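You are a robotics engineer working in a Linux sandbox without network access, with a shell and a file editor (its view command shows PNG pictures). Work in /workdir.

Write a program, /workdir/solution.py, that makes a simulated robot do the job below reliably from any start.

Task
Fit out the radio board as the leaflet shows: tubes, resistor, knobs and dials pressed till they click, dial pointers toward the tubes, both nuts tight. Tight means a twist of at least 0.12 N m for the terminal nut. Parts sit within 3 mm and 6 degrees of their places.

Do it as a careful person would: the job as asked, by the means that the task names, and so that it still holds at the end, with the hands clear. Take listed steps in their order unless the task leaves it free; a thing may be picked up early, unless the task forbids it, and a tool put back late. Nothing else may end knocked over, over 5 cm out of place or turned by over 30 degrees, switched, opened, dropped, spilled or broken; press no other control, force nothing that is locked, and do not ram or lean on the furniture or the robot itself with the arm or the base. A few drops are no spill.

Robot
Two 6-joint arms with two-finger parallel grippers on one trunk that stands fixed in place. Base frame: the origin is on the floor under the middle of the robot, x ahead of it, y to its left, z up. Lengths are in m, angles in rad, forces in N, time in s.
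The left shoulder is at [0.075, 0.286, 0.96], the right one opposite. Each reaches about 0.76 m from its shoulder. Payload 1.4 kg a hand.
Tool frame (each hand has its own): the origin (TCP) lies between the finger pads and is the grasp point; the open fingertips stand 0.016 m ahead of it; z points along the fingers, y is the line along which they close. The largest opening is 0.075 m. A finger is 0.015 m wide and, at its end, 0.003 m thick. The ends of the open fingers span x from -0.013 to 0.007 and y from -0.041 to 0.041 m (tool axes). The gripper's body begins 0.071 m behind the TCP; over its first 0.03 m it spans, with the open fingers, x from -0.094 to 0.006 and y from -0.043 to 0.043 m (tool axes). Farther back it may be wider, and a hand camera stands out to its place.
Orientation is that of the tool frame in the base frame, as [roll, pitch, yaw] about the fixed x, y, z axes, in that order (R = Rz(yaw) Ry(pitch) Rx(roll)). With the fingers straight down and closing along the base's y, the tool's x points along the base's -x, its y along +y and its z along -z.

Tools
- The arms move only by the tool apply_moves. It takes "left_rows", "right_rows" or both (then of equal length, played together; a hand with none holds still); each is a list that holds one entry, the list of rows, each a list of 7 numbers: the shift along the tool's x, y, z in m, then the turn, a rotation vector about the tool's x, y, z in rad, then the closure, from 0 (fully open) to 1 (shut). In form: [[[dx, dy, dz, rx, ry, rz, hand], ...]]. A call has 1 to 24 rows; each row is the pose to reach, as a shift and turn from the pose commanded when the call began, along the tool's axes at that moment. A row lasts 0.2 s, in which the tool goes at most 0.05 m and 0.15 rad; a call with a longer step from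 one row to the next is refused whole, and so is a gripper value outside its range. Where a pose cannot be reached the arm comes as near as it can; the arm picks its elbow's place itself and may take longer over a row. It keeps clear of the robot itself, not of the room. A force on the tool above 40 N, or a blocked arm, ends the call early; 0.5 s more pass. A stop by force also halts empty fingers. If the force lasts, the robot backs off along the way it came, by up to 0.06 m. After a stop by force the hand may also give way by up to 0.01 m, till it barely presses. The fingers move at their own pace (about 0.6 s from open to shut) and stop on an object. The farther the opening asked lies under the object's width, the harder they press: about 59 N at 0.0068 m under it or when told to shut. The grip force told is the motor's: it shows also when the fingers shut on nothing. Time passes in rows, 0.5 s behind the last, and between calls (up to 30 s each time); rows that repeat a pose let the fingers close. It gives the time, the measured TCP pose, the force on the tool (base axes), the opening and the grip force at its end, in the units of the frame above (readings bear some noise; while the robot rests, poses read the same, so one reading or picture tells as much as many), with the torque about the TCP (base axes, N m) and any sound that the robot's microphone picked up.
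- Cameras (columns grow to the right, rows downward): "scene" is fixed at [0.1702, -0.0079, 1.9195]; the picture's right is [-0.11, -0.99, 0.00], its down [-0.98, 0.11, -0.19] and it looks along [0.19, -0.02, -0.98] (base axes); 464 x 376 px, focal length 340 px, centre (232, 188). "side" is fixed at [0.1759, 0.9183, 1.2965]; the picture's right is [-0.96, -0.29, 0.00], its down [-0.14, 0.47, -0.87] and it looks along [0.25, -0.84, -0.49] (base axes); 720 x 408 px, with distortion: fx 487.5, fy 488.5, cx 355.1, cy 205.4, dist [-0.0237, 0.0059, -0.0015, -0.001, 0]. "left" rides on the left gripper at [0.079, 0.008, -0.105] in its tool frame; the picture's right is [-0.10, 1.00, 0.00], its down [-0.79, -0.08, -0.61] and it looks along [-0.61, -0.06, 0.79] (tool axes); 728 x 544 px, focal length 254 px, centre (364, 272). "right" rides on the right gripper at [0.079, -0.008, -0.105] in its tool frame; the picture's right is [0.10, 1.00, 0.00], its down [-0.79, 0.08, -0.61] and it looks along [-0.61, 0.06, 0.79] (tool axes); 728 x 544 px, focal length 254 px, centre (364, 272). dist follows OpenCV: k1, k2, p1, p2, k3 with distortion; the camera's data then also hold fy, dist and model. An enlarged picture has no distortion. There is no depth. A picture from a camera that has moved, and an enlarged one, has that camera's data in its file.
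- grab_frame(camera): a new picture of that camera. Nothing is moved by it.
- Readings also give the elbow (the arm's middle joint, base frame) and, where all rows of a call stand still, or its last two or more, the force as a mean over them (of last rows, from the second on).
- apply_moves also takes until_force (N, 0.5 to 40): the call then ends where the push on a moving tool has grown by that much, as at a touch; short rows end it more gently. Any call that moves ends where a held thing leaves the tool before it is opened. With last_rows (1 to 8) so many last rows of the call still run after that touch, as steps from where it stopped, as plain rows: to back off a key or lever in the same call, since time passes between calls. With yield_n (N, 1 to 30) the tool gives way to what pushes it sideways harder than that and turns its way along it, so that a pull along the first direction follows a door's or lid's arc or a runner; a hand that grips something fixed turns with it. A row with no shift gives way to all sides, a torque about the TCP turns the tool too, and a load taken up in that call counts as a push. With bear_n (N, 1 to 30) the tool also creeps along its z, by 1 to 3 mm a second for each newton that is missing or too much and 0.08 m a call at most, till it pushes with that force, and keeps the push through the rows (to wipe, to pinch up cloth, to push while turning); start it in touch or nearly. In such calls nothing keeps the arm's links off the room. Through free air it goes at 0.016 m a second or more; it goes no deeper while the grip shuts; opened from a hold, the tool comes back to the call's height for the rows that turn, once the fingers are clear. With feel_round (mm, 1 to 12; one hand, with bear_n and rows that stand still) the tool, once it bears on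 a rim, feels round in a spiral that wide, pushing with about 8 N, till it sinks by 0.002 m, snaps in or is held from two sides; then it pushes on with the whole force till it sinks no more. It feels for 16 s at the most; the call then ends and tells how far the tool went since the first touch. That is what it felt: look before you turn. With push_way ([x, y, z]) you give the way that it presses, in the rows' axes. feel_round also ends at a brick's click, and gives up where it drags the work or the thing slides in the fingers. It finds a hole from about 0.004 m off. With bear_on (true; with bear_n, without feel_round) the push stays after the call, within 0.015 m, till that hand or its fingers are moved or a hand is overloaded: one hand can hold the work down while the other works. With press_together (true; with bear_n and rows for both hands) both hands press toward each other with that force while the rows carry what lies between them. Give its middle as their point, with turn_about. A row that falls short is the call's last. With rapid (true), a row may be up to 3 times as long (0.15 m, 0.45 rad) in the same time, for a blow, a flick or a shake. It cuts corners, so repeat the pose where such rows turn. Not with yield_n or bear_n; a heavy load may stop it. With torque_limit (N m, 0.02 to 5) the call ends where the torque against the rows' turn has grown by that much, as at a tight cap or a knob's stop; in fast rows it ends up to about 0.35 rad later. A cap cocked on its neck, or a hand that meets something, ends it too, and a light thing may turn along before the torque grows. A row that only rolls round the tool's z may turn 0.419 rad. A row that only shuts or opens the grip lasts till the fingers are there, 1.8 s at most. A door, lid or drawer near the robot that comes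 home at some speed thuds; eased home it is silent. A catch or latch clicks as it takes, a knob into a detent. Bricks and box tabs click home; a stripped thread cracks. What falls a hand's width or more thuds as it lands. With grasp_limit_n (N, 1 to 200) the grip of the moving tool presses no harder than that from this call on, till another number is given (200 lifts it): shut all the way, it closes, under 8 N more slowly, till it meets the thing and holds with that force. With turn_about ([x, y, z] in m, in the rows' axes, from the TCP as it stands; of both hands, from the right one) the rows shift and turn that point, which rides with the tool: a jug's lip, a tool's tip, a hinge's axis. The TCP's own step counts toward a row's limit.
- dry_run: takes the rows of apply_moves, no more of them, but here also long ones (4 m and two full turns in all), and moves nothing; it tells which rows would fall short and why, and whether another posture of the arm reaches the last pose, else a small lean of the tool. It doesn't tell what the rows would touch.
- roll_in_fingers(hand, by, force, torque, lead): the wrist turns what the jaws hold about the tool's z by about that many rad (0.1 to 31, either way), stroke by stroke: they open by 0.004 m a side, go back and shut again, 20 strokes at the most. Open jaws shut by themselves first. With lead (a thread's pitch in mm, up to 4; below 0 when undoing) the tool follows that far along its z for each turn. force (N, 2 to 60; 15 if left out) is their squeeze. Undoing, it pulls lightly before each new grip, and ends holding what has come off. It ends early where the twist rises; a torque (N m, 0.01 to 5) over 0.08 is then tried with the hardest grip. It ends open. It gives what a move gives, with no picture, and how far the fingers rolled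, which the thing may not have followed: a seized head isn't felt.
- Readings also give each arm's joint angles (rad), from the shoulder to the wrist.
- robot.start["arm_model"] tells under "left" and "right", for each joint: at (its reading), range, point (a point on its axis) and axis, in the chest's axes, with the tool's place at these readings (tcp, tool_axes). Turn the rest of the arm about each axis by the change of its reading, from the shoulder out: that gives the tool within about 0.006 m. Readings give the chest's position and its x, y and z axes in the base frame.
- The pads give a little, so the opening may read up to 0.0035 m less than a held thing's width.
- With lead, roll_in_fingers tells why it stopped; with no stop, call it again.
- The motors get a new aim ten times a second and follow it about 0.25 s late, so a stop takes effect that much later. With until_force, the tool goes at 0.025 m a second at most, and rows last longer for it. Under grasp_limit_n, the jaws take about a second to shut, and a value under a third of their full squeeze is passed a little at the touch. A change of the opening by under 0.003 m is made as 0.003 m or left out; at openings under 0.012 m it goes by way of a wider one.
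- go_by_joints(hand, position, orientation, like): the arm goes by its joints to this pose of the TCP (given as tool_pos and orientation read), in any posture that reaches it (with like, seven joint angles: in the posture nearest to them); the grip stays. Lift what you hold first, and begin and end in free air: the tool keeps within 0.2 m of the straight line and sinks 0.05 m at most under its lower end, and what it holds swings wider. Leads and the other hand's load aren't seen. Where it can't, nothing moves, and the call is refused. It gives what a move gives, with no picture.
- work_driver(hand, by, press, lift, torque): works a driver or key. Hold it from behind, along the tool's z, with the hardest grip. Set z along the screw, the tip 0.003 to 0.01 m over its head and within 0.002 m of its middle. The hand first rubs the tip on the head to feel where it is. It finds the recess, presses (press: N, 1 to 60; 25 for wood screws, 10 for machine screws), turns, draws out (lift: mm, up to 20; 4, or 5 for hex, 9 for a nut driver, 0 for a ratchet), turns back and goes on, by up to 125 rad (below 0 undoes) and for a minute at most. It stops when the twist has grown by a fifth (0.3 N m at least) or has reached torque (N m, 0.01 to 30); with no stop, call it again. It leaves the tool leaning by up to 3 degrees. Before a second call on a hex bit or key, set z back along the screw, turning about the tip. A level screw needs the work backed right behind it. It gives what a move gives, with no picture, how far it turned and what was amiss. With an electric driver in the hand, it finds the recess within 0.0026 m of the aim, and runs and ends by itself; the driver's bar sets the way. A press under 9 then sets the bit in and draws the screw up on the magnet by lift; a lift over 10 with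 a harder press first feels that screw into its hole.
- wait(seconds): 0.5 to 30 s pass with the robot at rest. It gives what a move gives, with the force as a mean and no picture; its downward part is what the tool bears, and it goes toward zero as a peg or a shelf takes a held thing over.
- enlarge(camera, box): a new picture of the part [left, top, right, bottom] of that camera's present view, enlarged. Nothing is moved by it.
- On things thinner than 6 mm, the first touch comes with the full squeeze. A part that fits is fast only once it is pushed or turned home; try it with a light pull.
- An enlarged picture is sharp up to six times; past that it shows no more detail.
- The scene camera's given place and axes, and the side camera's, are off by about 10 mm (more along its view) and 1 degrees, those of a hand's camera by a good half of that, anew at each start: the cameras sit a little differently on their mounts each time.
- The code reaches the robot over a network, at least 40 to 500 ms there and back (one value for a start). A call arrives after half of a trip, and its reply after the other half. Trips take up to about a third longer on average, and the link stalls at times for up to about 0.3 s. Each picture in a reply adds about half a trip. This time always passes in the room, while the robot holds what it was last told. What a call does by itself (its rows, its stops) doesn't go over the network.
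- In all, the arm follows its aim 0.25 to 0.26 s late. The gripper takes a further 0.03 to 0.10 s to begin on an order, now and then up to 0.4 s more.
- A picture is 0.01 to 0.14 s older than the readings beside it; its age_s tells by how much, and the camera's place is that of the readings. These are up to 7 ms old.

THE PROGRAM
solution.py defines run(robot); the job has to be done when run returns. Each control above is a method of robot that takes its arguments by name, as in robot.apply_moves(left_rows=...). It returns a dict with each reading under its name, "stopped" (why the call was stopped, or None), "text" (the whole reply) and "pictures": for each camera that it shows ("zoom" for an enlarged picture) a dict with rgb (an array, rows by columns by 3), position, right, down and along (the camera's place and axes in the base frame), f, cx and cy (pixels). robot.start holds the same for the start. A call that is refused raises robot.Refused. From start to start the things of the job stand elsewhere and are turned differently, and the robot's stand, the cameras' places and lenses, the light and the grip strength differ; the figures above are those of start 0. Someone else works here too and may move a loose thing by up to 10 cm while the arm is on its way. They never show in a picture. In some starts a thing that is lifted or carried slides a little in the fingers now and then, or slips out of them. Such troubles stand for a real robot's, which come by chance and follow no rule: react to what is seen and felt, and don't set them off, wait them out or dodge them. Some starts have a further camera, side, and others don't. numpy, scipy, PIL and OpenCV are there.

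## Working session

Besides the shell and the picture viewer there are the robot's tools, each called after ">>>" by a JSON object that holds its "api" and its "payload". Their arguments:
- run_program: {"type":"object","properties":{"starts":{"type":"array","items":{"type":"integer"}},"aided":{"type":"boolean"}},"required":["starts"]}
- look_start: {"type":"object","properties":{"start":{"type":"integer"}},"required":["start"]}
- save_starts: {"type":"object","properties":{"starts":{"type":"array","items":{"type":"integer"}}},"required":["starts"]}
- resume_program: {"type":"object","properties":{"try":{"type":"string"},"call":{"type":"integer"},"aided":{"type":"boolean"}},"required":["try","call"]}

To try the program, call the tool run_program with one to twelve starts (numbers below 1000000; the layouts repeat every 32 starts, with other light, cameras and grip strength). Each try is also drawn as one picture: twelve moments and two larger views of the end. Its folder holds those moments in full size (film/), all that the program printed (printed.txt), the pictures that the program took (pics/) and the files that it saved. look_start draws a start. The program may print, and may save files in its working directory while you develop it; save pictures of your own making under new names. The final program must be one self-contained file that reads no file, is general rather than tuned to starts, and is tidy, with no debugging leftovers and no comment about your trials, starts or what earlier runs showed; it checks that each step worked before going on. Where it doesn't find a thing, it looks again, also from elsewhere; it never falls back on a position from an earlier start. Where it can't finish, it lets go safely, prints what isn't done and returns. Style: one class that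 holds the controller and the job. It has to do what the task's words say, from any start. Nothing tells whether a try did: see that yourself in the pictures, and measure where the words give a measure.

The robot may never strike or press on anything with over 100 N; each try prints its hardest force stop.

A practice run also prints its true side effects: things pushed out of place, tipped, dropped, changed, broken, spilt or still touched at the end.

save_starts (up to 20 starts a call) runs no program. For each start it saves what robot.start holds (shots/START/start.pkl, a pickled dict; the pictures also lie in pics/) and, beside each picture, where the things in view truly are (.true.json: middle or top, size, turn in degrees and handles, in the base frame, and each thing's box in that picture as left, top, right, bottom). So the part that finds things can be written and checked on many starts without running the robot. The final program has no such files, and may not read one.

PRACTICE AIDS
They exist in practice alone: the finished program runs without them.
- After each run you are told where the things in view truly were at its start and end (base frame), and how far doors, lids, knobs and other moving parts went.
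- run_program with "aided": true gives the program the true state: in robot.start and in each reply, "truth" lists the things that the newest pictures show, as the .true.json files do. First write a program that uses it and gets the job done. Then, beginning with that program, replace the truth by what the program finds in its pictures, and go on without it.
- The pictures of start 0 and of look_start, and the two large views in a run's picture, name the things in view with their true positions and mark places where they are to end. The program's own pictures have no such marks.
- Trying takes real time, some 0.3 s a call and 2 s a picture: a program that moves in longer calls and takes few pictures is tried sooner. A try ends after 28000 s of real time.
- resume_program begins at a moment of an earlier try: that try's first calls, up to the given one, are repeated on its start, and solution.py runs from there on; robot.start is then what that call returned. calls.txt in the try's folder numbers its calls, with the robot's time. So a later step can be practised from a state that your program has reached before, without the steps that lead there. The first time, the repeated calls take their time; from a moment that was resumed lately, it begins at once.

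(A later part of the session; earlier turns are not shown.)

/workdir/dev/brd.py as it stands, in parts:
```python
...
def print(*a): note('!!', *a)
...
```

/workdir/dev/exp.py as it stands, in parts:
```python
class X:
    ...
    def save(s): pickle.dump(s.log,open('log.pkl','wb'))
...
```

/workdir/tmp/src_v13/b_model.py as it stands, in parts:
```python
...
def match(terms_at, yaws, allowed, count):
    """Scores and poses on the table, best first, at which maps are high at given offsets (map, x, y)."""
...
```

>>> {"api": "run_program", "payload": {"starts": [13521,23246,26966,27174,28931,40023,56011,66863,75225,83628]}}

```text
start 13521: the program ran to its end; ended at 2152 s after 1275 calls; force stops 0; side effects: none; picture: runs/042_start13521/film.png
truly, at the start (base frame, m): radio board middle [0.385, 0.05, 0.762], turned -90.0 degrees; green coil middle [0.333, -0.388, 0.768], turned -134.0 degrees; red coil middle [0.393, -0.379, 0.768], turned -38.0 degrees; blue coil middle [0.569, -0.098, 0.768], turned 78.0 degrees; copper shield can middle [0.343, 0.401, 0.773], turned 74.0 degrees; copper shield can middle [0.225, 0.178, 0.773], turned -45.0 degrees; silvered amplifier tube middle [0.423, 0.588, 0.758], turned -90.0 degrees; silvered amplifier tube middle [0.637, 0.347, 0.758], turned -61.0 degrees; silvered amplifier tube middle [0.572, 0.091, 0.758], turned -50.0 degrees; amber detector tube middle [0.25, 0.36, 0.758], turned 36.0 degrees; silvered amplifier tube middle [0.563, 0.213, 0.758], turned -90.0 degrees; tuning dial middle [0.546, -0.023, 0.752], turned 88.0 degrees; tuning dial middle [0.249, -0.43, 0.752], turned -25.0 degrees; rheostat knob middle [0.218, -0.076, 0.75], turned 4.0 degrees; rheostat knob middle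 [0.359, -0.196, 0.75], turned 73.0 degrees; terminal nut middle [0.427, -0.299, 0.746], turned -64.0 degrees
truly, at the end (base frame, m): radio board middle [0.384, 0.05, 0.762], turned -90.0 degrees; green coil middle [0.384, 0.155, 0.794], turned 89.0 degrees; red coil middle [0.384, 0.05, 0.794], turned 90.0 degrees; blue coil middle [0.385, -0.055, 0.794], turned -89.0 degrees; copper shield can middle [0.384, 0.155, 0.797], turned -16.0 degrees; copper shield can middle [0.384, -0.054, 0.797], turned -9.0 degrees; silvered amplifier tube middle [0.448, 0.05, 0.815], turned 173.0 degrees; silvered amplifier tube middle [0.449, -0.09, 0.815], turned 112.0 degrees; silvered amplifier tube middle [0.448, 0.19, 0.815], turned 75.0 degrees; amber detector tube middle [0.448, -0.02, 0.815], turned 174.0 degrees; silvered amplifier tube middle [0.448, 0.12, 0.815], turned -167.0 degrees; tuning dial middle [0.322, 0.1, 0.78], turned -90.0 degrees; tuning dial middle [0.322, 0.0, 0.78], turned -89.0 degrees; rheostat knob middle [0.315, -0.063, 0.778], turned -37.0 degrees; rheostat knob middle [0.314, 0.163, 0.778], turned 35.0 degrees; terminal nut middle [0.381, 0.218, 0.779], turned 12.0 degrees
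silvered tube: it is no longer where it was
The radio is fitted out.

start 23246: the program ran to its end; ended at 1670 s after 1022 calls; force stops 0; side effects: none; picture: runs/042_start23246/film.png
truly, at the start (base frame, m): radio board middle [0.528, 0.069, 0.762], turned -88.0 degrees; green coil middle [0.737, -0.276, 0.768], turned -32.0 degrees; red coil middle [0.415, -0.217, 0.768], turned 148.0 degrees; blue coil middle [0.35, -0.402, 0.768], turned 159.0 degrees; copper shield can middle [0.357, 0.252, 0.773], turned -169.0 degrees; copper shield can middle [0.793, 0.438, 0.773], turned 179.0 degrees; silvered amplifier tube middle [0.62, 0.581, 0.758], turned -161.0 degrees; silvered amplifier tube middle [0.404, 0.541, 0.758], turned 10.0 degrees; silvered amplifier tube middle [0.733, 0.323, 0.758], turned -168.0 degrees; amber detector tube middle [0.397, 0.368, 0.758], turned 16.0 degrees; silvered amplifier tube middle [0.31, 0.338, 0.758], turned -91.0 degrees; tuning dial middle [0.734, -0.366, 0.752], turned -99.0 degrees; tuning dial middle [0.337, -0.075, 0.752], turned 126.0 degrees; rheostat knob middle [0.309, 0.045, 0.75], turned -105.0 degrees; rheostat knob middle [0.621, -0.418, 0.75], turned 75.0 degrees; terminal nut middle [0.48, -0.221, 0.746], turned 103.0 degrees
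truly, at the end (base frame, m): radio board middle [0.527, 0.069, 0.762], turned -88.0 degrees; green coil middle [0.524, 0.174, 0.794], turned 92.0 degrees; red coil middle [0.528, 0.07, 0.794], turned -88.0 degrees; blue coil middle [0.53, -0.036, 0.794], turned -88.0 degrees; copper shield can middle [0.531, -0.036, 0.797], turned -97.0 degrees; copper shield can middle [0.522, 0.174, 0.797], turned -177.0 degrees; silvered amplifier tube middle [0.589, 0.141, 0.815], turned -153.0 degrees; silvered amplifier tube middle [0.591, 0.071, 0.815], turned 165.0 degrees; silvered amplifier tube middle [0.586, 0.211, 0.815], turned 138.0 degrees; amber detector tube middle [0.593, 0.001, 0.815], turned 175.0 degrees; silvered amplifier tube middle [0.595, -0.069, 0.815], turned 176.0 degrees; tuning dial middle [0.463, 0.117, 0.78], turned -89.0 degrees; tuning dial middle [0.467, 0.017, 0.78], turned -88.0 degrees; rheostat knob middle [0.461, -0.046, 0.778], turned 31.0 degrees; rheostat knob middle [0.453, 0.18, 0.778], turned 163.0 degrees; terminal nut middle [0.519, 0.237, 0.779], turned 103.0 degrees
can: the way leads out of reach
The radio is fitted out.

start 26966: the program ran to its end; ended at 2185 s after 1265 calls; force stops 0; side effects: none; picture: runs/042_start26966/film.png
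truly, at the start (base frame, m): radio board middle [0.546, -0.059, 0.762], turned 88.0 degrees; green coil middle [0.655, -0.526, 0.768], turned 110.0 degrees; red coil middle [0.772, -0.371, 0.768], turned 32.0 degrees; blue coil middle [0.499, -0.531, 0.768], turned 51.0 degrees; copper shield can middle [0.444, 0.19, 0.773], turned -93.0 degrees; copper shield can middle [0.424, 0.36, 0.773], turned 89.0 degrees; silvered amplifier tube middle [0.709, 0.203, 0.758], turned -152.0 degrees; silvered amplifier tube middle [0.699, 0.377, 0.758], turned -163.0 degrees; silvered amplifier tube middle [0.324, 0.361, 0.758], turned 43.0 degrees; amber detector tube middle [0.333, 0.136, 0.758], turned -45.0 degrees; silvered amplifier tube middle [0.438, 0.253, 0.758], turned -116.0 degrees; tuning dial middle [0.516, -0.331, 0.752], turned 56.0 degrees; tuning dial middle [0.368, -0.483, 0.752], turned -27.0 degrees; rheostat knob middle [0.489, -0.407, 0.75], turned 125.0 degrees; rheostat knob middle [0.686, -0.342, 0.75], turned 116.0 degrees; terminal nut middle [0.412, -0.349, 0.746], turned -96.0 degrees
truly, at the end (base frame, m): radio board middle [0.538, -0.055, 0.762], turned 86.0 degrees; green coil middle [0.531, -0.16, 0.794], turned -95.0 degrees; red coil middle [0.539, -0.055, 0.794], turned 86.0 degrees; blue coil middle [0.544, 0.05, 0.794], turned -93.0 degrees; copper shield can middle [0.531, -0.159, 0.797], turned -101.0 degrees; copper shield can middle [0.544, 0.05, 0.797], turned 89.0 degrees; silvered amplifier tube middle [0.474, -0.051, 0.815], turned -171.0 degrees; silvered amplifier tube middle [0.483, 0.088, 0.815], turned -141.0 degrees; silvered amplifier tube middle [0.47, -0.121, 0.815], turned 106.0 degrees; amber detector tube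 middle [0.479, 0.018, 0.815], turned -174.0 degrees; silvered amplifier tube middle [0.465, -0.191, 0.815], turned 81.0 degrees; tuning dial middle [0.597, -0.109, 0.78], turned 84.0 degrees; tuning dial middle [0.603, -0.01, 0.78], turned 88.0 degrees; rheostat knob middle [0.601, -0.173, 0.778], turned -139.0 degrees; rheostat knob middle [0.615, 0.053, 0.778], turned 86.0 degrees; terminal nut middle [0.593, -0.227, 0.779], turned -89.0 degrees
red coil: the way leads out of reach
The radio is fitted out.

start 27174: the program ran to its end; ended at 1589 s after 1018 calls; force stops 0; side effects: none; picture: runs/042_start27174/film.png
truly, at the start (base frame, m): radio board middle [0.395, -0.006, 0.762], turned -91.0 degrees; green coil middle [0.547, -0.175, 0.768], turned 59.0 degrees; red coil middle [0.402, -0.286, 0.768], turned -97.0 degrees; blue coil middle [0.574, -0.333, 0.768], turned -7.0 degrees; copper shield can middle [0.231, 0.206, 0.773], turned 145.0 degrees; copper shield can middle [0.272, 0.329, 0.773], turned 158.0 degrees; silvered amplifier tube middle [0.353, 0.326, 0.758], turned -176.0 degrees; silvered amplifier tube middle [0.645, 0.331, 0.758], turned -44.0 degrees; silvered amplifier tube middle [0.572, 0.137, 0.758], turned 37.0 degrees; amber detector tube middle [0.24, 0.054, 0.758], turned -133.0 degrees; silvered amplifier tube middle [0.246, 0.446, 0.758], turned 17.0 degrees; tuning dial middle [0.641, -0.447, 0.752], turned 171.0 degrees; tuning dial middle [0.395, -0.46, 0.752], turned 165.0 degrees; rheostat knob middle [0.374, -0.364, 0.75], turned 82.0 degrees; rheostat knob middle [0.581, 0.025, 0.75], turned -71.0 degrees; terminal nut middle [0.219, -0.159, 0.746], turned 2.0 degrees
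truly, at the end (base frame, m): radio board middle [0.395, -0.006, 0.762], turned -91.0 degrees; green coil middle [0.395, 0.1, 0.794], turned 88.0 degrees; red coil middle [0.395, -0.005, 0.794], turned -90.0 degrees; blue coil middle [0.394, -0.111, 0.794], turned -91.0 degrees; copper shield can middle [0.393, -0.11, 0.797], turned -125.0 degrees; copper shield can middle [0.396, 0.1, 0.797], turned -135.0 degrees; silvered amplifier tube middle [0.459, 0.064, 0.815], turned -159.0 degrees; silvered amplifier tube middle [0.459, -0.006, 0.815], turned -9.0 degrees; silvered amplifier tube middle [0.46, 0.134, 0.815], turned -112.0 degrees; amber detector tube middle [0.458, -0.076, 0.815], turned 170.0 degrees; silvered amplifier tube middle [0.457, -0.146, 0.815], turned 145.0 degrees; tuning dial middle [0.332, -0.055, 0.78], turned -90.0 degrees; tuning dial middle [0.333, 0.045, 0.78], turned -90.0 degrees; rheostat knob middle [0.324, -0.118, 0.778], turned -120.0 degrees; rheostat knob middle [0.326, 0.108, 0.778], turned -74.0 degrees; terminal nut middle [0.33, 0.163, 0.779], turned 37.0 degrees
nut: it does not go into its place
The radio is fitted out.

start 28931: the program ran to its end; ended at 1974 s after 1202 calls; force stops 0; side effects: none; picture: runs/042_start28931/film.png
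truly, at the start (base frame, m): radio board middle [0.387, 0.015, 0.762], turned -90.0 degrees; green coil middle [0.283, -0.442, 0.768], turned -1.0 degrees; red coil middle [0.499, -0.469, 0.768], turned -99.0 degrees; blue coil middle [0.344, -0.462, 0.768], turned -145.0 degrees; copper shield can middle [0.31, 0.321, 0.773], turned -17.0 degrees; copper shield can middle [0.238, 0.18, 0.773], turned 72.0 degrees; silvered amplifier tube middle [0.589, 0.403, 0.758], turned 22.0 degrees; silvered amplifier tube middle [0.463, 0.328, 0.79], turned -87.0 degrees; silvered amplifier tube middle [0.31, 0.465, 0.758], turned -48.0 degrees; amber detector tube middle [0.566, 0.159, 0.758], turned -54.0 degrees; silvered amplifier tube middle [0.202, 0.306, 0.757], turned -125.0 degrees; tuning dial middle [0.622, -0.29, 0.752], turned 54.0 degrees; tuning dial middle [0.398, -0.322, 0.752], turned -33.0 degrees; rheostat knob middle [0.431, -0.444, 0.75], turned 159.0 degrees; rheostat knob middle [0.634, -0.4, 0.75], turned -26.0 degrees; terminal nut middle [0.318, -0.296, 0.746], turned -52.0 degrees
truly, at the end (base frame, m): radio board middle [0.387, 0.015, 0.762], turned -90.0 degrees; green coil middle [0.386, 0.12, 0.794], turned 90.0 degrees; red coil middle [0.388, 0.015, 0.794], turned -90.0 degrees; blue coil middle [0.388, -0.09, 0.794], turned -90.0 degrees; copper shield can middle [0.386, 0.119, 0.797], turned 19.0 degrees; copper shield can middle [0.387, -0.09, 0.797], turned 158.0 degrees; silvered amplifier tube middle [0.451, 0.085, 0.815], turned -175.0 degrees; silvered amplifier tube middle [0.451, 0.155, 0.815], turned -130.0 degrees; silvered amplifier tube middle [0.451, 0.015, 0.815], turned 118.0 degrees; amber detector tube middle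 [0.451, -0.055, 0.815], turned 136.0 degrees; silvered amplifier tube middle [0.452, -0.125, 0.815], turned 134.0 degrees; tuning dial middle [0.325, -0.036, 0.78], turned -89.0 degrees; tuning dial middle [0.325, 0.064, 0.78], turned -90.0 degrees; rheostat knob middle [0.317, 0.127, 0.778], turned -45.0 degrees; rheostat knob middle [0.318, -0.099, 0.778], turned 91.0 degrees; terminal nut middle [0.32, 0.182, 0.779], turned -30.0 degrees
silvered tube: it does not click
resistor: it does not click
resistor: it does not click
resistor: it does not click
nut: the arm falls short
The radio is fitted out.

start 40023: the program ran to its end; ended at 2128 s after 1503 calls; force stops 0; side effects: none; picture: runs/042_start40023/film.png
truly, at the start (base frame, m): radio board middle [0.39, -0.032, 0.762], turned 1.0 degrees; green coil middle [0.482, -0.48, 0.768], turned 66.0 degrees; red coil middle [0.356, -0.262, 0.768], turned -99.0 degrees; blue coil middle [0.4, -0.388, 0.768], turned -131.0 degrees; copper shield can middle [0.316, 0.326, 0.773], turned 51.0 degrees; copper shield can middle [0.265, 0.432, 0.773], turned 166.0 degrees; silvered amplifier tube middle [0.467, 0.165, 0.758], turned 83.0 degrees; silvered amplifier tube middle [0.569, 0.267, 0.758], turned 111.0 degrees; silvered amplifier tube middle [0.233, 0.192, 0.758], turned -22.0 degrees; amber detector tube middle [0.353, 0.183, 0.758], turned 107.0 degrees; silvered amplifier tube middle [0.57, 0.186, 0.758], turned 16.0 degrees; tuning dial middle [0.317, -0.387, 0.752], turned -26.0 degrees; tuning dial middle [0.68, -0.362, 0.752], turned 33.0 degrees; rheostat knob middle [0.358, -0.183, 0.75], turned 19.0 degrees; rheostat knob middle [0.227, -0.409, 0.75], turned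 -5.0 degrees; terminal nut middle [0.375, -0.452, 0.746], turned 71.0 degrees
truly, at the end (base frame, m): radio board middle [0.424, -0.035, 0.762], turned -3.0 degrees; green coil middle [0.32, -0.029, 0.794], turned 177.0 degrees; red coil middle [0.424, -0.036, 0.794], turned 178.0 degrees; blue coil middle [0.53, -0.041, 0.794], turned -3.0 degrees; copper shield can middle [0.319, -0.028, 0.797], turned 25.0 degrees; copper shield can middle [0.529, -0.041, 0.797], turned 96.0 degrees; silvered amplifier tube middle [0.288, 0.037, 0.815], turned 78.0 degrees; silvered amplifier tube middle [0.568, 0.021, 0.815], turned 136.0 degrees; silvered amplifier tube middle [0.358, 0.033, 0.815], turned -18.0 degrees; amber detector tube middle [0.498, 0.025, 0.815], turned 76.0 degrees; silvered amplifier tube middle [0.428, 0.029, 0.815], turned 27.0 degrees; tuning dial middle [0.471, -0.1, 0.78], turned -4.0 degrees; tuning dial middle [0.371, -0.094, 0.78], turned -5.0 degrees; rheostat knob middle [0.308, -0.099, 0.778], turned 43.0 degrees; rheostat knob middle [0.533, -0.111, 0.778], turned -156.0 degrees; terminal nut middle [0.253, -0.092, 0.779], turned -76.0 degrees
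silvered tube: stopped in row 7 (left hand): the held thing left the tool; the commanded pose is now the measured one
nut: the arm falls short
The radio is fitted out.

start 56011: the program ran to its end; ended at 2201 s after 1151 calls; force stops 0; side effects: none; picture: runs/042_start56011/film.png
truly, at the start (base frame, m): radio board middle [0.376, -0.024, 0.762], turned 91.0 degrees; green coil middle [0.437, -0.522, 0.768], turned 148.0 degrees; red coil middle [0.525, -0.256, 0.755], turned 2.0 degrees; blue coil middle [0.607, -0.49, 0.768], turned 59.0 degrees; copper shield can middle [0.418, 0.464, 0.773], turned 145.0 degrees; copper shield can middle [0.342, 0.242, 0.773], turned 53.0 degrees; silvered amplifier tube middle [0.539, 0.055, 0.758], turned -140.0 degrees; silvered amplifier tube middle [0.371, 0.392, 0.758], turned -62.0 degrees; silvered amplifier tube middle [0.234, 0.404, 0.758], turned 177.0 degrees; amber detector tube middle [0.664, 0.31, 0.758], turned 145.0 degrees; silvered amplifier tube middle [0.553, 0.188, 0.758], turned 24.0 degrees; tuning dial middle [0.548, -0.162, 0.752], turned 135.0 degrees; tuning dial middle [0.706, -0.365, 0.752], turned 17.0 degrees; rheostat knob middle [0.394, -0.275, 0.75], turned -153.0 degrees; rheostat knob middle [0.385, -0.422, 0.75], turned 177.0 degrees; terminal nut middle [0.428, -0.37, 0.746], turned 162.0 degrees
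truly, at the end (base frame, m): radio board middle [0.375, -0.024, 0.762], turned 91.0 degrees; green coil middle [0.377, -0.129, 0.794], turned -89.0 degrees; red coil middle [0.375, -0.023, 0.794], turned -89.0 degrees; blue coil middle [0.374, 0.082, 0.794], turned 92.0 degrees; copper shield can middle [0.372, 0.082, 0.797], turned 146.0 degrees; copper shield can middle [0.377, -0.128, 0.797], turned 9.0 degrees; silvered amplifier tube middle [0.311, -0.025, 0.815], turned 117.0 degrees; silvered amplifier tube middle [0.313, -0.095, 0.815], turned 26.0 degrees; silvered amplifier tube middle [0.314, -0.165, 0.815], turned 104.0 degrees; amber detector tube middle [0.31, 0.045, 0.815], turned 95.0 degrees; silvered amplifier tube middle [0.309, 0.115, 0.815], turned 74.0 degrees; tuning dial middle [0.548, -0.162, 0.752], turned 135.0 degrees; tuning dial middle [0.706, -0.365, 0.752], turned 17.0 degrees; rheostat knob middle [0.394, -0.275, 0.75], turned -153.0 degrees; rheostat knob middle [0.385, -0.422, 0.75], turned 177.0 degrees; terminal nut middle [0.427, -0.37, 0.746], turned 162.0 degrees
silvered tube: stopped in row 4 (left hand): the arm was blocked; the commanded pose is now the measured one
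blue coil: it does not show in the fingers
resistor: it does not click
resistor: the way leads out of reach
resistor: the arm falls short
resistor: it is no longer where it was
resistor: it is no longer where it was
resistor: it is no longer where it was
resistor: it is no longer where it was
resistor: it is no longer where it was
Not done: resistor, nut, nut, knob, knob, dial, dial

start 66863: the program ran to its end; ended at 2356 s after 1074 calls; force stops 0; side effects: none; picture: runs/042_start66863/film.png
truly, at the start (base frame, m): radio board middle [0.385, -0.15, 0.762], turned -90.0 degrees; green coil middle [0.624, -0.573, 0.768], turned 64.0 degrees; red coil middle [0.577, -0.238, 0.768], turned 159.0 degrees; blue coil middle [0.601, -0.432, 0.768], turned -132.0 degrees; copper shield can middle [0.355, 0.125, 0.773], turned -98.0 degrees; copper shield can middle [0.239, 0.027, 0.773], turned 124.0 degrees; silvered amplifier tube middle [0.283, 0.22, 0.758], turned -179.0 degrees; silvered amplifier tube middle [0.527, 0.342, 0.758], turned -158.0 degrees; silvered amplifier tube middle [0.602, 0.108, 0.758], turned -63.0 degrees; amber detector tube middle [0.528, -0.085, 0.758], turned -172.0 degrees; silvered amplifier tube middle [0.669, 0.198, 0.758], turned -22.0 degrees; tuning dial middle [0.354, -0.442, 0.752], turned 103.0 degrees; tuning dial middle [0.556, -0.312, 0.752], turned -112.0 degrees; rheostat knob middle [0.431, -0.597, 0.75], turned 165.0 degrees; rheostat knob middle [0.263, -0.38, 0.75], turned -16.0 degrees; terminal nut middle [0.338, -0.532, 0.746], turned -117.0 degrees
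truly, at the end (base frame, m): radio board middle [0.384, -0.15, 0.762], turned -90.0 degrees; green coil middle [0.384, -0.045, 0.794], turned 90.0 degrees; red coil middle [0.384, -0.15, 0.794], turned 90.0 degrees; blue coil middle [0.385, -0.254, 0.794], turned -91.0 degrees; copper shield can middle [0.384, -0.044, 0.797], turned -17.0 degrees; copper shield can middle [0.384, -0.255, 0.797], turned -9.0 degrees; silvered amplifier tube middle [0.448, -0.15, 0.815], turned -167.0 degrees; silvered amplifier tube middle [0.448, -0.01, 0.815], turned 88.0 degrees; silvered amplifier tube middle [0.448, -0.08, 0.815], turned 18.0 degrees; amber detector tube middle [0.448, -0.22, 0.815], turned 161.0 degrees; silvered amplifier tube middle [0.448, -0.29, 0.815], turned 102.0 degrees; tuning dial middle [0.322, -0.2, 0.78], turned -87.0 degrees; tuning dial middle [0.322, -0.1, 0.78], turned -90.0 degrees; rheostat knob middle [0.314, -0.037, 0.778], turned -36.0 degrees; rheostat knob middle [0.314, -0.263, 0.778], turned -174.0 degrees; terminal nut middle [0.381, 0.018, 0.779], turned -42.0 degrees
silvered tube: stopped in row 4 (left hand): the held thing left the tool; the commanded pose is now the measured one
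green coil: it is no longer where it was
nut: stopped in row 15 (right hand): the held thing left the tool; the commanded pose is now the measured one
The radio is fitted out.

start 75225: the program ran to its end; ended at 1751 s after 995 calls; force stops 0; side effects: none; picture: runs/042_start75225/film.png
truly, at the start (base frame, m): radio board middle [0.491, -0.039, 0.762], turned -90.0 degrees; green coil middle [0.339, -0.428, 0.768], turned -3.0 degrees; red coil middle [0.654, -0.31, 0.768], turned 164.0 degrees; blue coil middle [0.47, -0.355, 0.768], turned 16.0 degrees; copper shield can middle [0.328, 0.115, 0.773], turned -62.0 degrees; copper shield can middle [0.361, 0.204, 0.773], turned -70.0 degrees; silvered amplifier tube middle [0.79, 0.214, 0.758], turned -100.0 degrees; silvered amplifier tube middle [0.693, 0.161, 0.758], turned 123.0 degrees; silvered amplifier tube middle [0.405, 0.374, 0.758], turned 29.0 degrees; amber detector tube middle [0.712, 0.38, 0.758], turned -45.0 degrees; silvered amplifier tube middle [0.676, 0.07, 0.758], turned 29.0 degrees; tuning dial middle [0.419, -0.284, 0.752], turned -84.0 degrees; tuning dial middle [0.477, -0.453, 0.752], turned -112.0 degrees; rheostat knob middle [0.672, -0.478, 0.75], turned -175.0 degrees; rheostat knob middle [0.57, -0.516, 0.75], turned 1.0 degrees; terminal nut middle [0.514, -0.526, 0.746], turned 11.0 degrees
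truly, at the end (base frame, m): radio board middle [0.488, -0.038, 0.762], turned -90.0 degrees; green coil middle [0.488, 0.067, 0.794], turned 89.0 degrees; red coil middle [0.488, -0.037, 0.794], turned -91.0 degrees; blue coil middle [0.487, -0.142, 0.794], turned 90.0 degrees; copper shield can middle [0.486, -0.143, 0.797], turned -180.0 degrees; copper shield can middle [0.488, 0.068, 0.797], turned 23.0 degrees; silvered amplifier tube middle [0.552, -0.038, 0.815], turned -120.0 degrees; silvered amplifier tube middle [0.553, 0.102, 0.815], turned 140.0 degrees; silvered amplifier tube middle [0.551, -0.178, 0.815], turned 161.0 degrees; amber detector tube middle [0.552, -0.108, 0.815], turned 152.0 degrees; silvered amplifier tube middle [0.552, 0.032, 0.815], turned 111.0 degrees; tuning dial middle [0.426, 0.013, 0.78], turned -91.0 degrees; tuning dial middle [0.426, -0.087, 0.78], turned -91.0 degrees; rheostat knob middle [0.418, -0.15, 0.778], turned -172.0 degrees; rheostat knob middle [0.419, 0.076, 0.778], turned 84.0 degrees; terminal nut middle [0.486, 0.13, 0.779], turned 102.0 degrees
The radio is fitted out.

start 83628: the program ran to its end; ended at 1830 s after 1057 calls; force stops 0; side effects: none; picture: runs/042_start83628/film.png
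truly, at the start (base frame, m): radio board middle [0.485, -0.05, 0.762], turned -90.0 degrees; green coil middle [0.571, -0.527, 0.768], turned -68.0 degrees; red coil middle [0.677, -0.319, 0.768], turned -81.0 degrees; blue coil middle [0.334, -0.459, 0.768], turned -34.0 degrees; copper shield can middle [0.376, 0.194, 0.773], turned -93.0 degrees; copper shield can middle [0.415, 0.403, 0.773], turned -41.0 degrees; silvered amplifier tube middle [0.684, 0.247, 0.758], turned -142.0 degrees; silvered amplifier tube middle [0.353, 0.275, 0.758], turned -78.0 degrees; silvered amplifier tube middle [0.658, 0.02, 0.758], turned 67.0 degrees; amber detector tube middle [0.764, 0.398, 0.758], turned 30.0 degrees; silvered amplifier tube middle [0.678, 0.13, 0.758], turned -156.0 degrees; tuning dial middle [0.654, -0.208, 0.752], turned -53.0 degrees; tuning dial middle [0.448, -0.299, 0.752], turned 103.0 degrees; rheostat knob middle [0.797, -0.338, 0.75], turned -116.0 degrees; rheostat knob middle [0.337, -0.134, 0.75], turned 117.0 degrees; terminal nut middle [0.536, -0.411, 0.746], turned -147.0 degrees
truly, at the end (base frame, m): radio board middle [0.485, -0.05, 0.762], turned -90.0 degrees; green coil middle [0.485, 0.055, 0.794], turned 88.0 degrees; red coil middle [0.485, -0.05, 0.794], turned -89.0 degrees; blue coil middle [0.485, -0.155, 0.794], turned 90.0 degrees; copper shield can middle [0.484, 0.055, 0.797], turned -169.0 degrees; copper shield can middle [0.484, -0.154, 0.797], turned -100.0 degrees; silvered amplifier tube middle [0.549, -0.05, 0.815], turned -168.0 degrees; silvered amplifier tube middle [0.549, -0.19, 0.815], turned 120.0 degrees; silvered amplifier tube middle [0.549, 0.09, 0.815], turned 137.0 degrees; amber detector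 tube middle [0.549, -0.12, 0.815], turned -166.0 degrees; silvered amplifier tube middle [0.549, 0.02, 0.815], turned -169.0 degrees; tuning dial middle [0.423, 0.0, 0.78], turned -91.0 degrees; tuning dial middle [0.423, -0.1, 0.78], turned -90.0 degrees; rheostat knob middle [0.415, 0.063, 0.778], turned -107.0 degrees; rheostat knob middle [0.415, -0.163, 0.778], turned 158.0 degrees; terminal nut middle [0.482, 0.118, 0.779], turned 176.0 degrees
The radio is fitted out.
```

```bash
cd /workdir && ls runs/042_start56011 runs/042_start56011/film; ls runs/042_start56011/pics | wc -l; ls runs/042_start56011/pics | tail -5; tail -5 runs/042_start56011/calls.txt | cut -c1-200; cat dev/vw.py
```

```text
runs/042_start56011:
calls.txt
film
film.png
pics
printed.txt
solution.py

runs/042_start56011/film:
00_0s.png
01_82s.png
02_143s.png
03_303s.png
04_559s.png
05_708s.png
06_892s.png
07_1087s.png
08_1387s.png
09_1791s.png
10_1943s.png
11_2201s.png
806
989_zoom.png
991_zoom.json
991_zoom.png
994_zoom.json
994_zoom.png
1147 2191.8 s enlarge
1148 2193.4 s apply_moves
1149 2195.5 s apply_moves
1150 2195.8 s enlarge
1151 2201.0 s apply_moves
exec(open('/workdir/dev/lib2.py').read())
ims=[]; cols,sc=int(sys.argv[1]),float(sys.argv[2])
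for a in sys.argv[3:]:
    run,ns=a.split(':'); D=loadlog(run)
    for n in map(int,ns.split(',')):
        n=min((v['n'] for v in D['views']),key=lambda k:abs(k-n))
        v=runview(D,run,n); im=bright(v.rgb,.7); cv2.putText(im,run[9:]+':'+str(n),(10,40),0,1.2,(255,255,0),2); ims.append(im)
mont(ims,'/workdir/tmp/m.png',cols,sc)
```

View /workdir/runs/042_start56011/film.png

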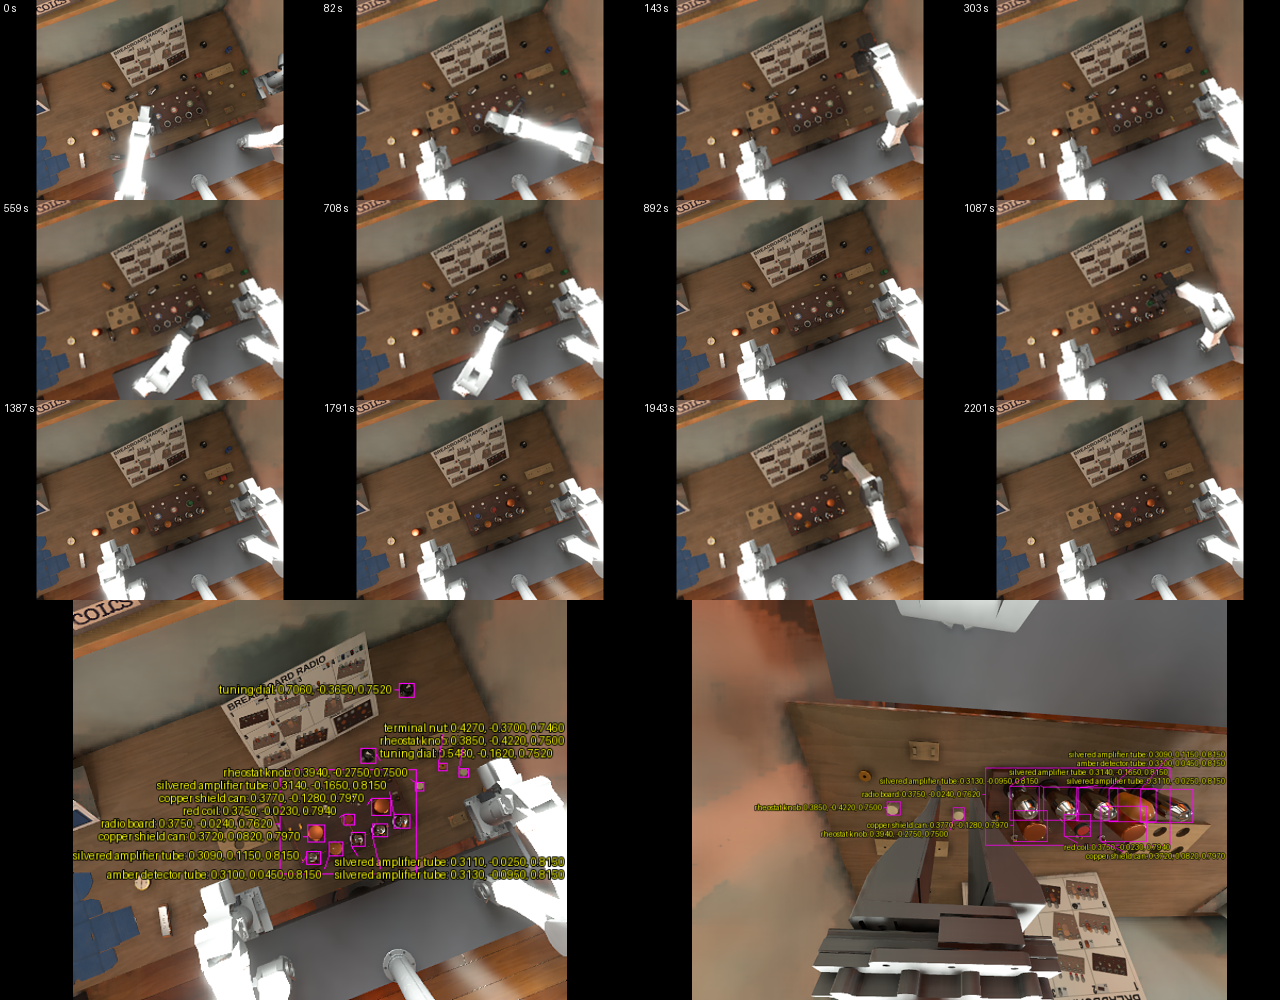

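```bash
cd /workdir && cat > dev/pv.py <<'E'
# pv.py COLS SCALE RUN:n,n,... | RUN:a-b : montage of a run's own pictures
import sys,glob,os,re,numpy as np,cv2
from PIL import Image
cols,sc=int(sys.argv[1]),float(sys.argv[2]); ims=[]
for a in sys.argv[3:]:
    run,ns=a.split(':'); fs={}
    for f in glob.glob(f'/workdir/runs/{run}/pics/*.png'):
        m=re.match(r'(\d+)_(\w+)',os.path.basename(f))
        if m and (m[2]=='zoom' or int(m[1]) not in fs): fs[int(m[1])]=f
    if '-' in ns: lo,hi=map(int,ns.split('-')); sel=[n for n in sorted(fs) if lo<=n<=hi]
    else: sel=[min(fs,key=lambda k:abs(k-int(n))) for n in ns.split(',')]
    for n in sel:
        im=np.array(Image.open(fs[n]).convert('RGB')); im=np.uint8(255*(im/255.)**.7); im=cv2.resize(im,(728,544))
        cv2.putText(im,run[9:]+':'+str(n),(10,45),0,1.4,(255,255,0),3); ims.append(cv2.resize(im,None,fx=sc,fy=sc,interpolation=cv2.INTER_AREA))
while len(ims)%cols: ims.append(0*ims[0])
Image.fromarray(np.vstack([np.hstack(ims[k:k+cols]) for k in range(0,len(ims),cols)])).save('/workdir/tmp/m.png'); print(len(ims))
E
awk '$2>1780' runs/042_start56011/calls.txt | awk '{printf "%s:%s:%s ", $1,$2,substr($4,1,1)}'; echo; ls runs/042_start56011/pics | sed 's/.*_//' | sort | uniq -c; python dev/pv.py 8 0.3 042_start56011:985-1151
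```

```text
906:1780.7:a 907:1781.1:e 908:1784.8:a 909:1785.1:e 910:1790.2:a 911:1790.6:g 912:1793.9:a 913:1794.2:e 914:1796.2:a 915:1798.0:a 916:1798.4:e 917:1800.5:a 918:1800.8:e 919:1802.3:a 920:1802.7:e 921:1804.0:a 922:1804.3:e 923:1806.3:a 924:1807.9:a 925:1808.3:e 926:1812.1:a 927:1814.3:a 928:1814.7:e 929:1817.2:a 930:1819.4:a 931:1819.8:e 932:1822.3:a 933:1822.6:e 934:1825.2:a 935:1825.5:e 936:1828.0:a 937:1828.3:e 938:1831.3:a 939:1833.0:a 940:1833.4:e 941:1834.7:a 942:1836.0:a 943:1837.2:a 944:1839.2:a 945:1841.5:a 946:1841.9:e 947:1845.0:a 948:1845.4:g 949:1849.1:a 950:1849.4:e 951:1853.5:a 952:1857.2:a 953:1857.6:e 954:1859.5:a 955:1859.8:e 956:1861.2:a 957:1861.5:e 958:1862.7:a 959:1863.1:e 960:1864.5:a 961:1866.2:a 962:1866.5:e 963:1870.5:a 964:1870.8:e 965:1872.6:a 966:1874.2:a 967:1875.5:a 968:1876.5:a 969:1878.6:a 970:1880.2:a 971:1880.5:e 972:1884.0:a 973:1889.8:a 974:1891.8:a 975:1892.2:e 976:1894.0:a 977:1894.4:e 978:1895.8:a 979:1896.2:e 980:1897.4:a 981:1897.8:e 982:1899.0:a 983:1899.3:e 984:1900.8:a 985:1902.4:a 986:1902.8:e 987:1908.9:a 988:1912.8:a 989:1913.1:e 990:1914.9:a 991:1916.6:a 992:1917.8:a 993:1918.9:a 994:1921.0:a 995:1923.3:a 996:1923.6:e 997:1927.0:a 998:1932.6:a 999:1933.7:a 1000:1934.0:e 1001:1935.8:a 1002:1936.2:e 1003:1937.9:a 1004:1938.3:e 1005:1939.6:a 1006:1940.0:e 1007:1941.2:a 1008:1941.5:e 1009:1942.7:a 1010:1943.0:e 1011:1944.4:a 1012:1946.1:a 1013:1946.5:e 1014:1952.6:a 1015:1954.5:a 1016:1955.6:a 1017:1957.9:a 1018:1958.3:e 1019:1961.0:a 1020:1961.4:e 1021:1963.3:a 1022:1963.8:e 1023:1965.4:a 1024:1966.9:a 1025:1968.4:a 1026:1970.0:a 1027:1971.4:a 1028:1973.4:a 1029:1974.4:g 1030:1976.9:a 1031:1978.0:g 1032:1980.4:a 1033:1981.5:g 1034:1983.0:a 1035:1983.3:e 1036:1985.3:a 1037:1985.6:e 1038:1987.6:a 1039:1993.8:a 1040:1994.1:e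 1041:1996.0:a 1042:1997.7:a 1043:1998.9:a 1044:2000.1:a 1045:2002.2:a 1046:2006.0:a 1047:2009.2:a 1048:2009.6:e 1049:2012.5:a 1050:2012.8:e 1051:2015.8:a 1052:2016.1:e 1053:2020.8:a 1054:2021.2:g 1055:2024.9:a 1056:2025.4:e 1057:2027.4:a 1058:2027.8:e 1059:2029.8:a 1060:2032.5:a 1061:2032.8:e 1062:2034.6:a 1063:2035.0:e 1064:2036.4:a 1065:2036.8:e 1066:2038.2:a 1067:2039.8:a 1068:2040.1:e 1069:2045.8:a 1070:2046.8:a 1071:2049.1:a 1072:2049.4:e 1073:2052.0:a 1074:2052.4:e 1075:2055.0:a 1076:2055.3:e 1077:2057.8:a 1078:2058.2:e 1079:2060.7:a 1080:2061.0:e 1081:2062.7:a 1082:2063.1:e 1083:2064.8:a 1084:2066.3:a 1085:2067.8:a 1086:2069.2:a 1087:2070.7:a 1088:2072.2:a 1089:2073.7:a 1090:2075.2:a 1091:2077.8:a 1092:2078.1:e 1093:2079.5:a 1094:2080.8:a 1095:2082.8:a 1096:2087.8:a 1097:2089.0:g 1098:2090.6:a 1099:2092.5:a 1100:2096.3:a 1101:2096.7:e 1102:2098.7:a 1103:2099.0:e 1104:2101.8:a 1105:2102.2:e 1106:2103.8:a 1107:2105.8:a 1108:2106.1:e 1109:2111.1:a 1110:2114.9:a 1111:2115.3:e 1112:2117.8:a 1113:2118.1:e 1114:2120.5:a 1115:2120.8:e 1116:2122.4:a 1117:2126.1:a 1118:2131.2:a 1119:2131.5:e 1120:2136.9:a 1121:2140.4:a 1122:2140.8:e 1123:2143.1:a 1124:2143.5:e 1125:2146.5:a 1126:2146.8:e 1127:2148.5:a 1128:2152.4:a 1129:2157.4:a 1130:2157.8:e 1131:2163.1:a 1132:2166.4:a 1133:2166.8:e 1134:2168.5:a 1135:2168.9:e 1136:2172.4:a 1137:2172.7:e 1138:2174.5:a 1139:2176.5:a 1140:2176.9:e 1141:2181.9:a 1142:2185.6:a 1143:2186.0:e 1144:2188.1:a 1145:2188.5:e 1146:2191.4:a 1147:2191.8:e 1148:2193.4:a 1149:2195.5:a 1150:2195.8:e 1151:2201.0:a 
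      1 left.json
      1 left.png
      1 right.json
      1 right.png
     21 scene.json
     21 scene.png
      1 side.json
      1 side.png
    379 zoom.json
    379 zoom.png
56
```

View /workdir/tmp/m.png

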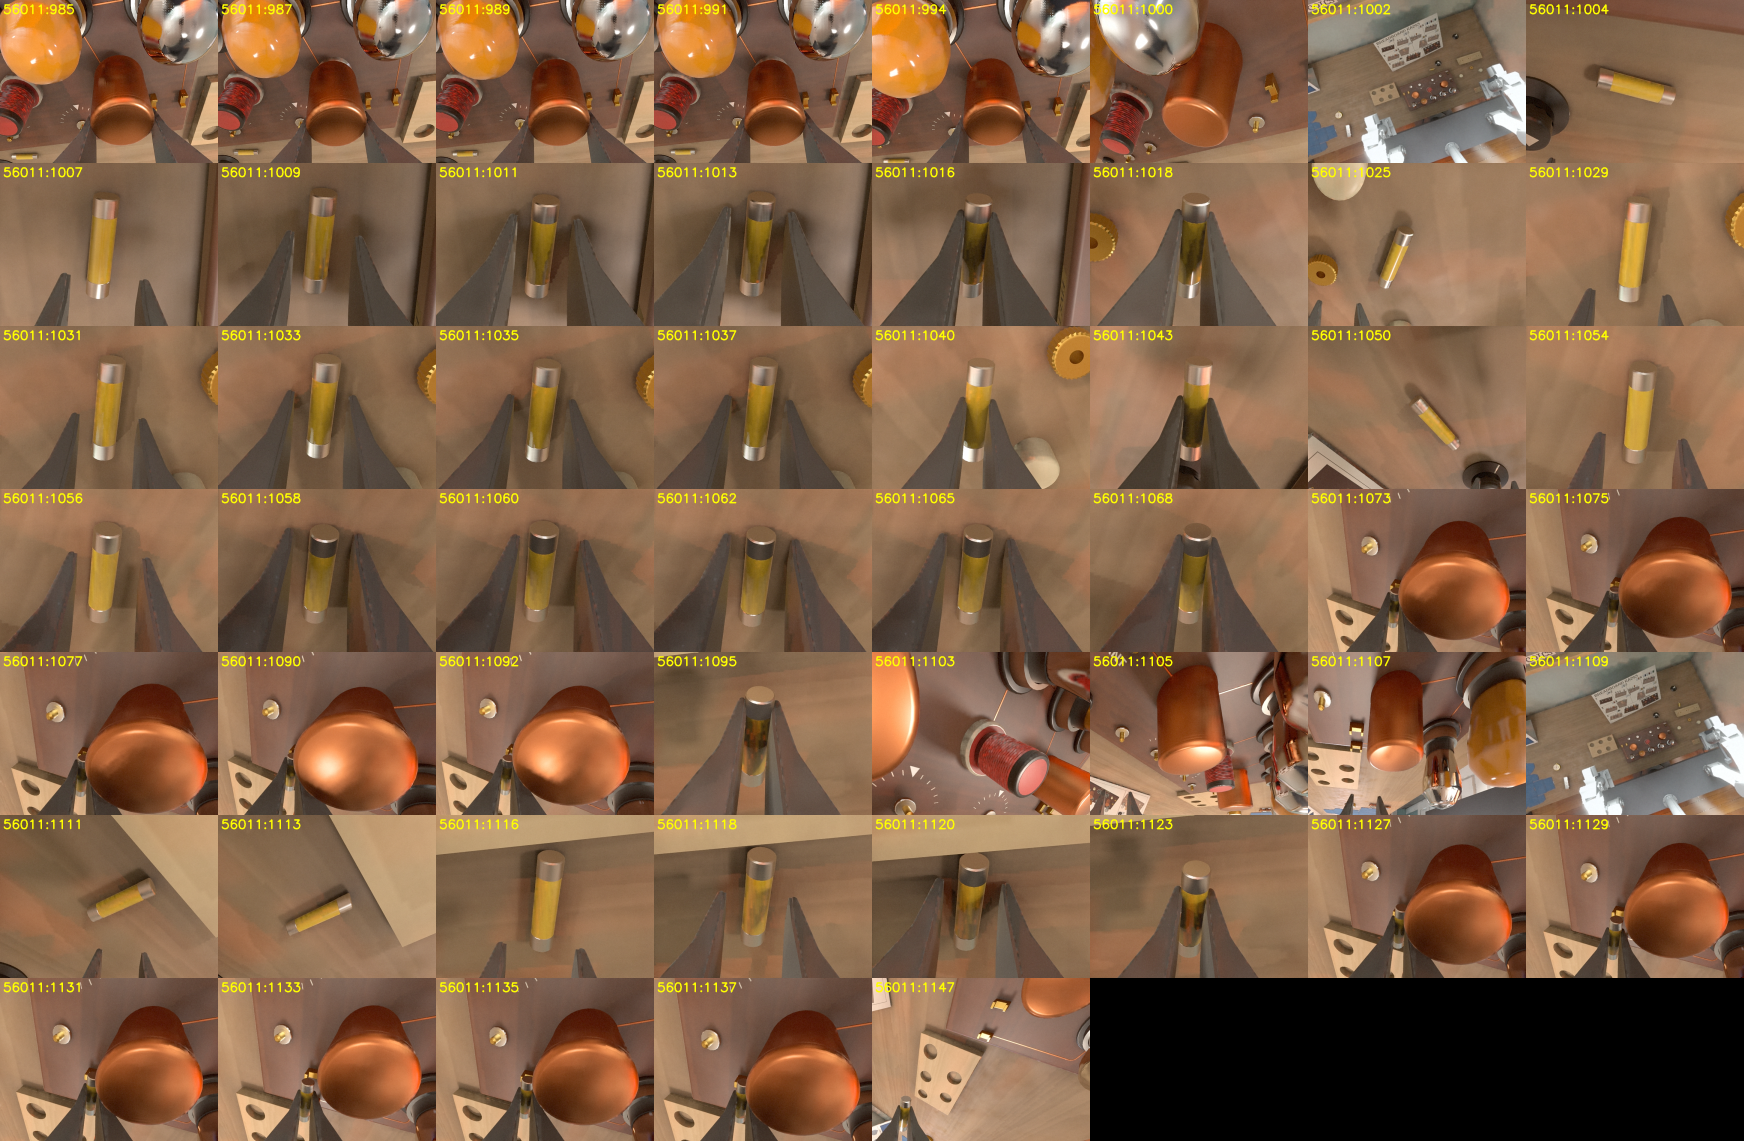

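```bash
cd /workdir && python dev/pv.py 7 0.33 042_start56011:1125-1400; ls runs/042_start56011/pics | sort -n | tail -3
```

```text
28
1203_zoom.png
1206_zoom.json
1206_zoom.png
```

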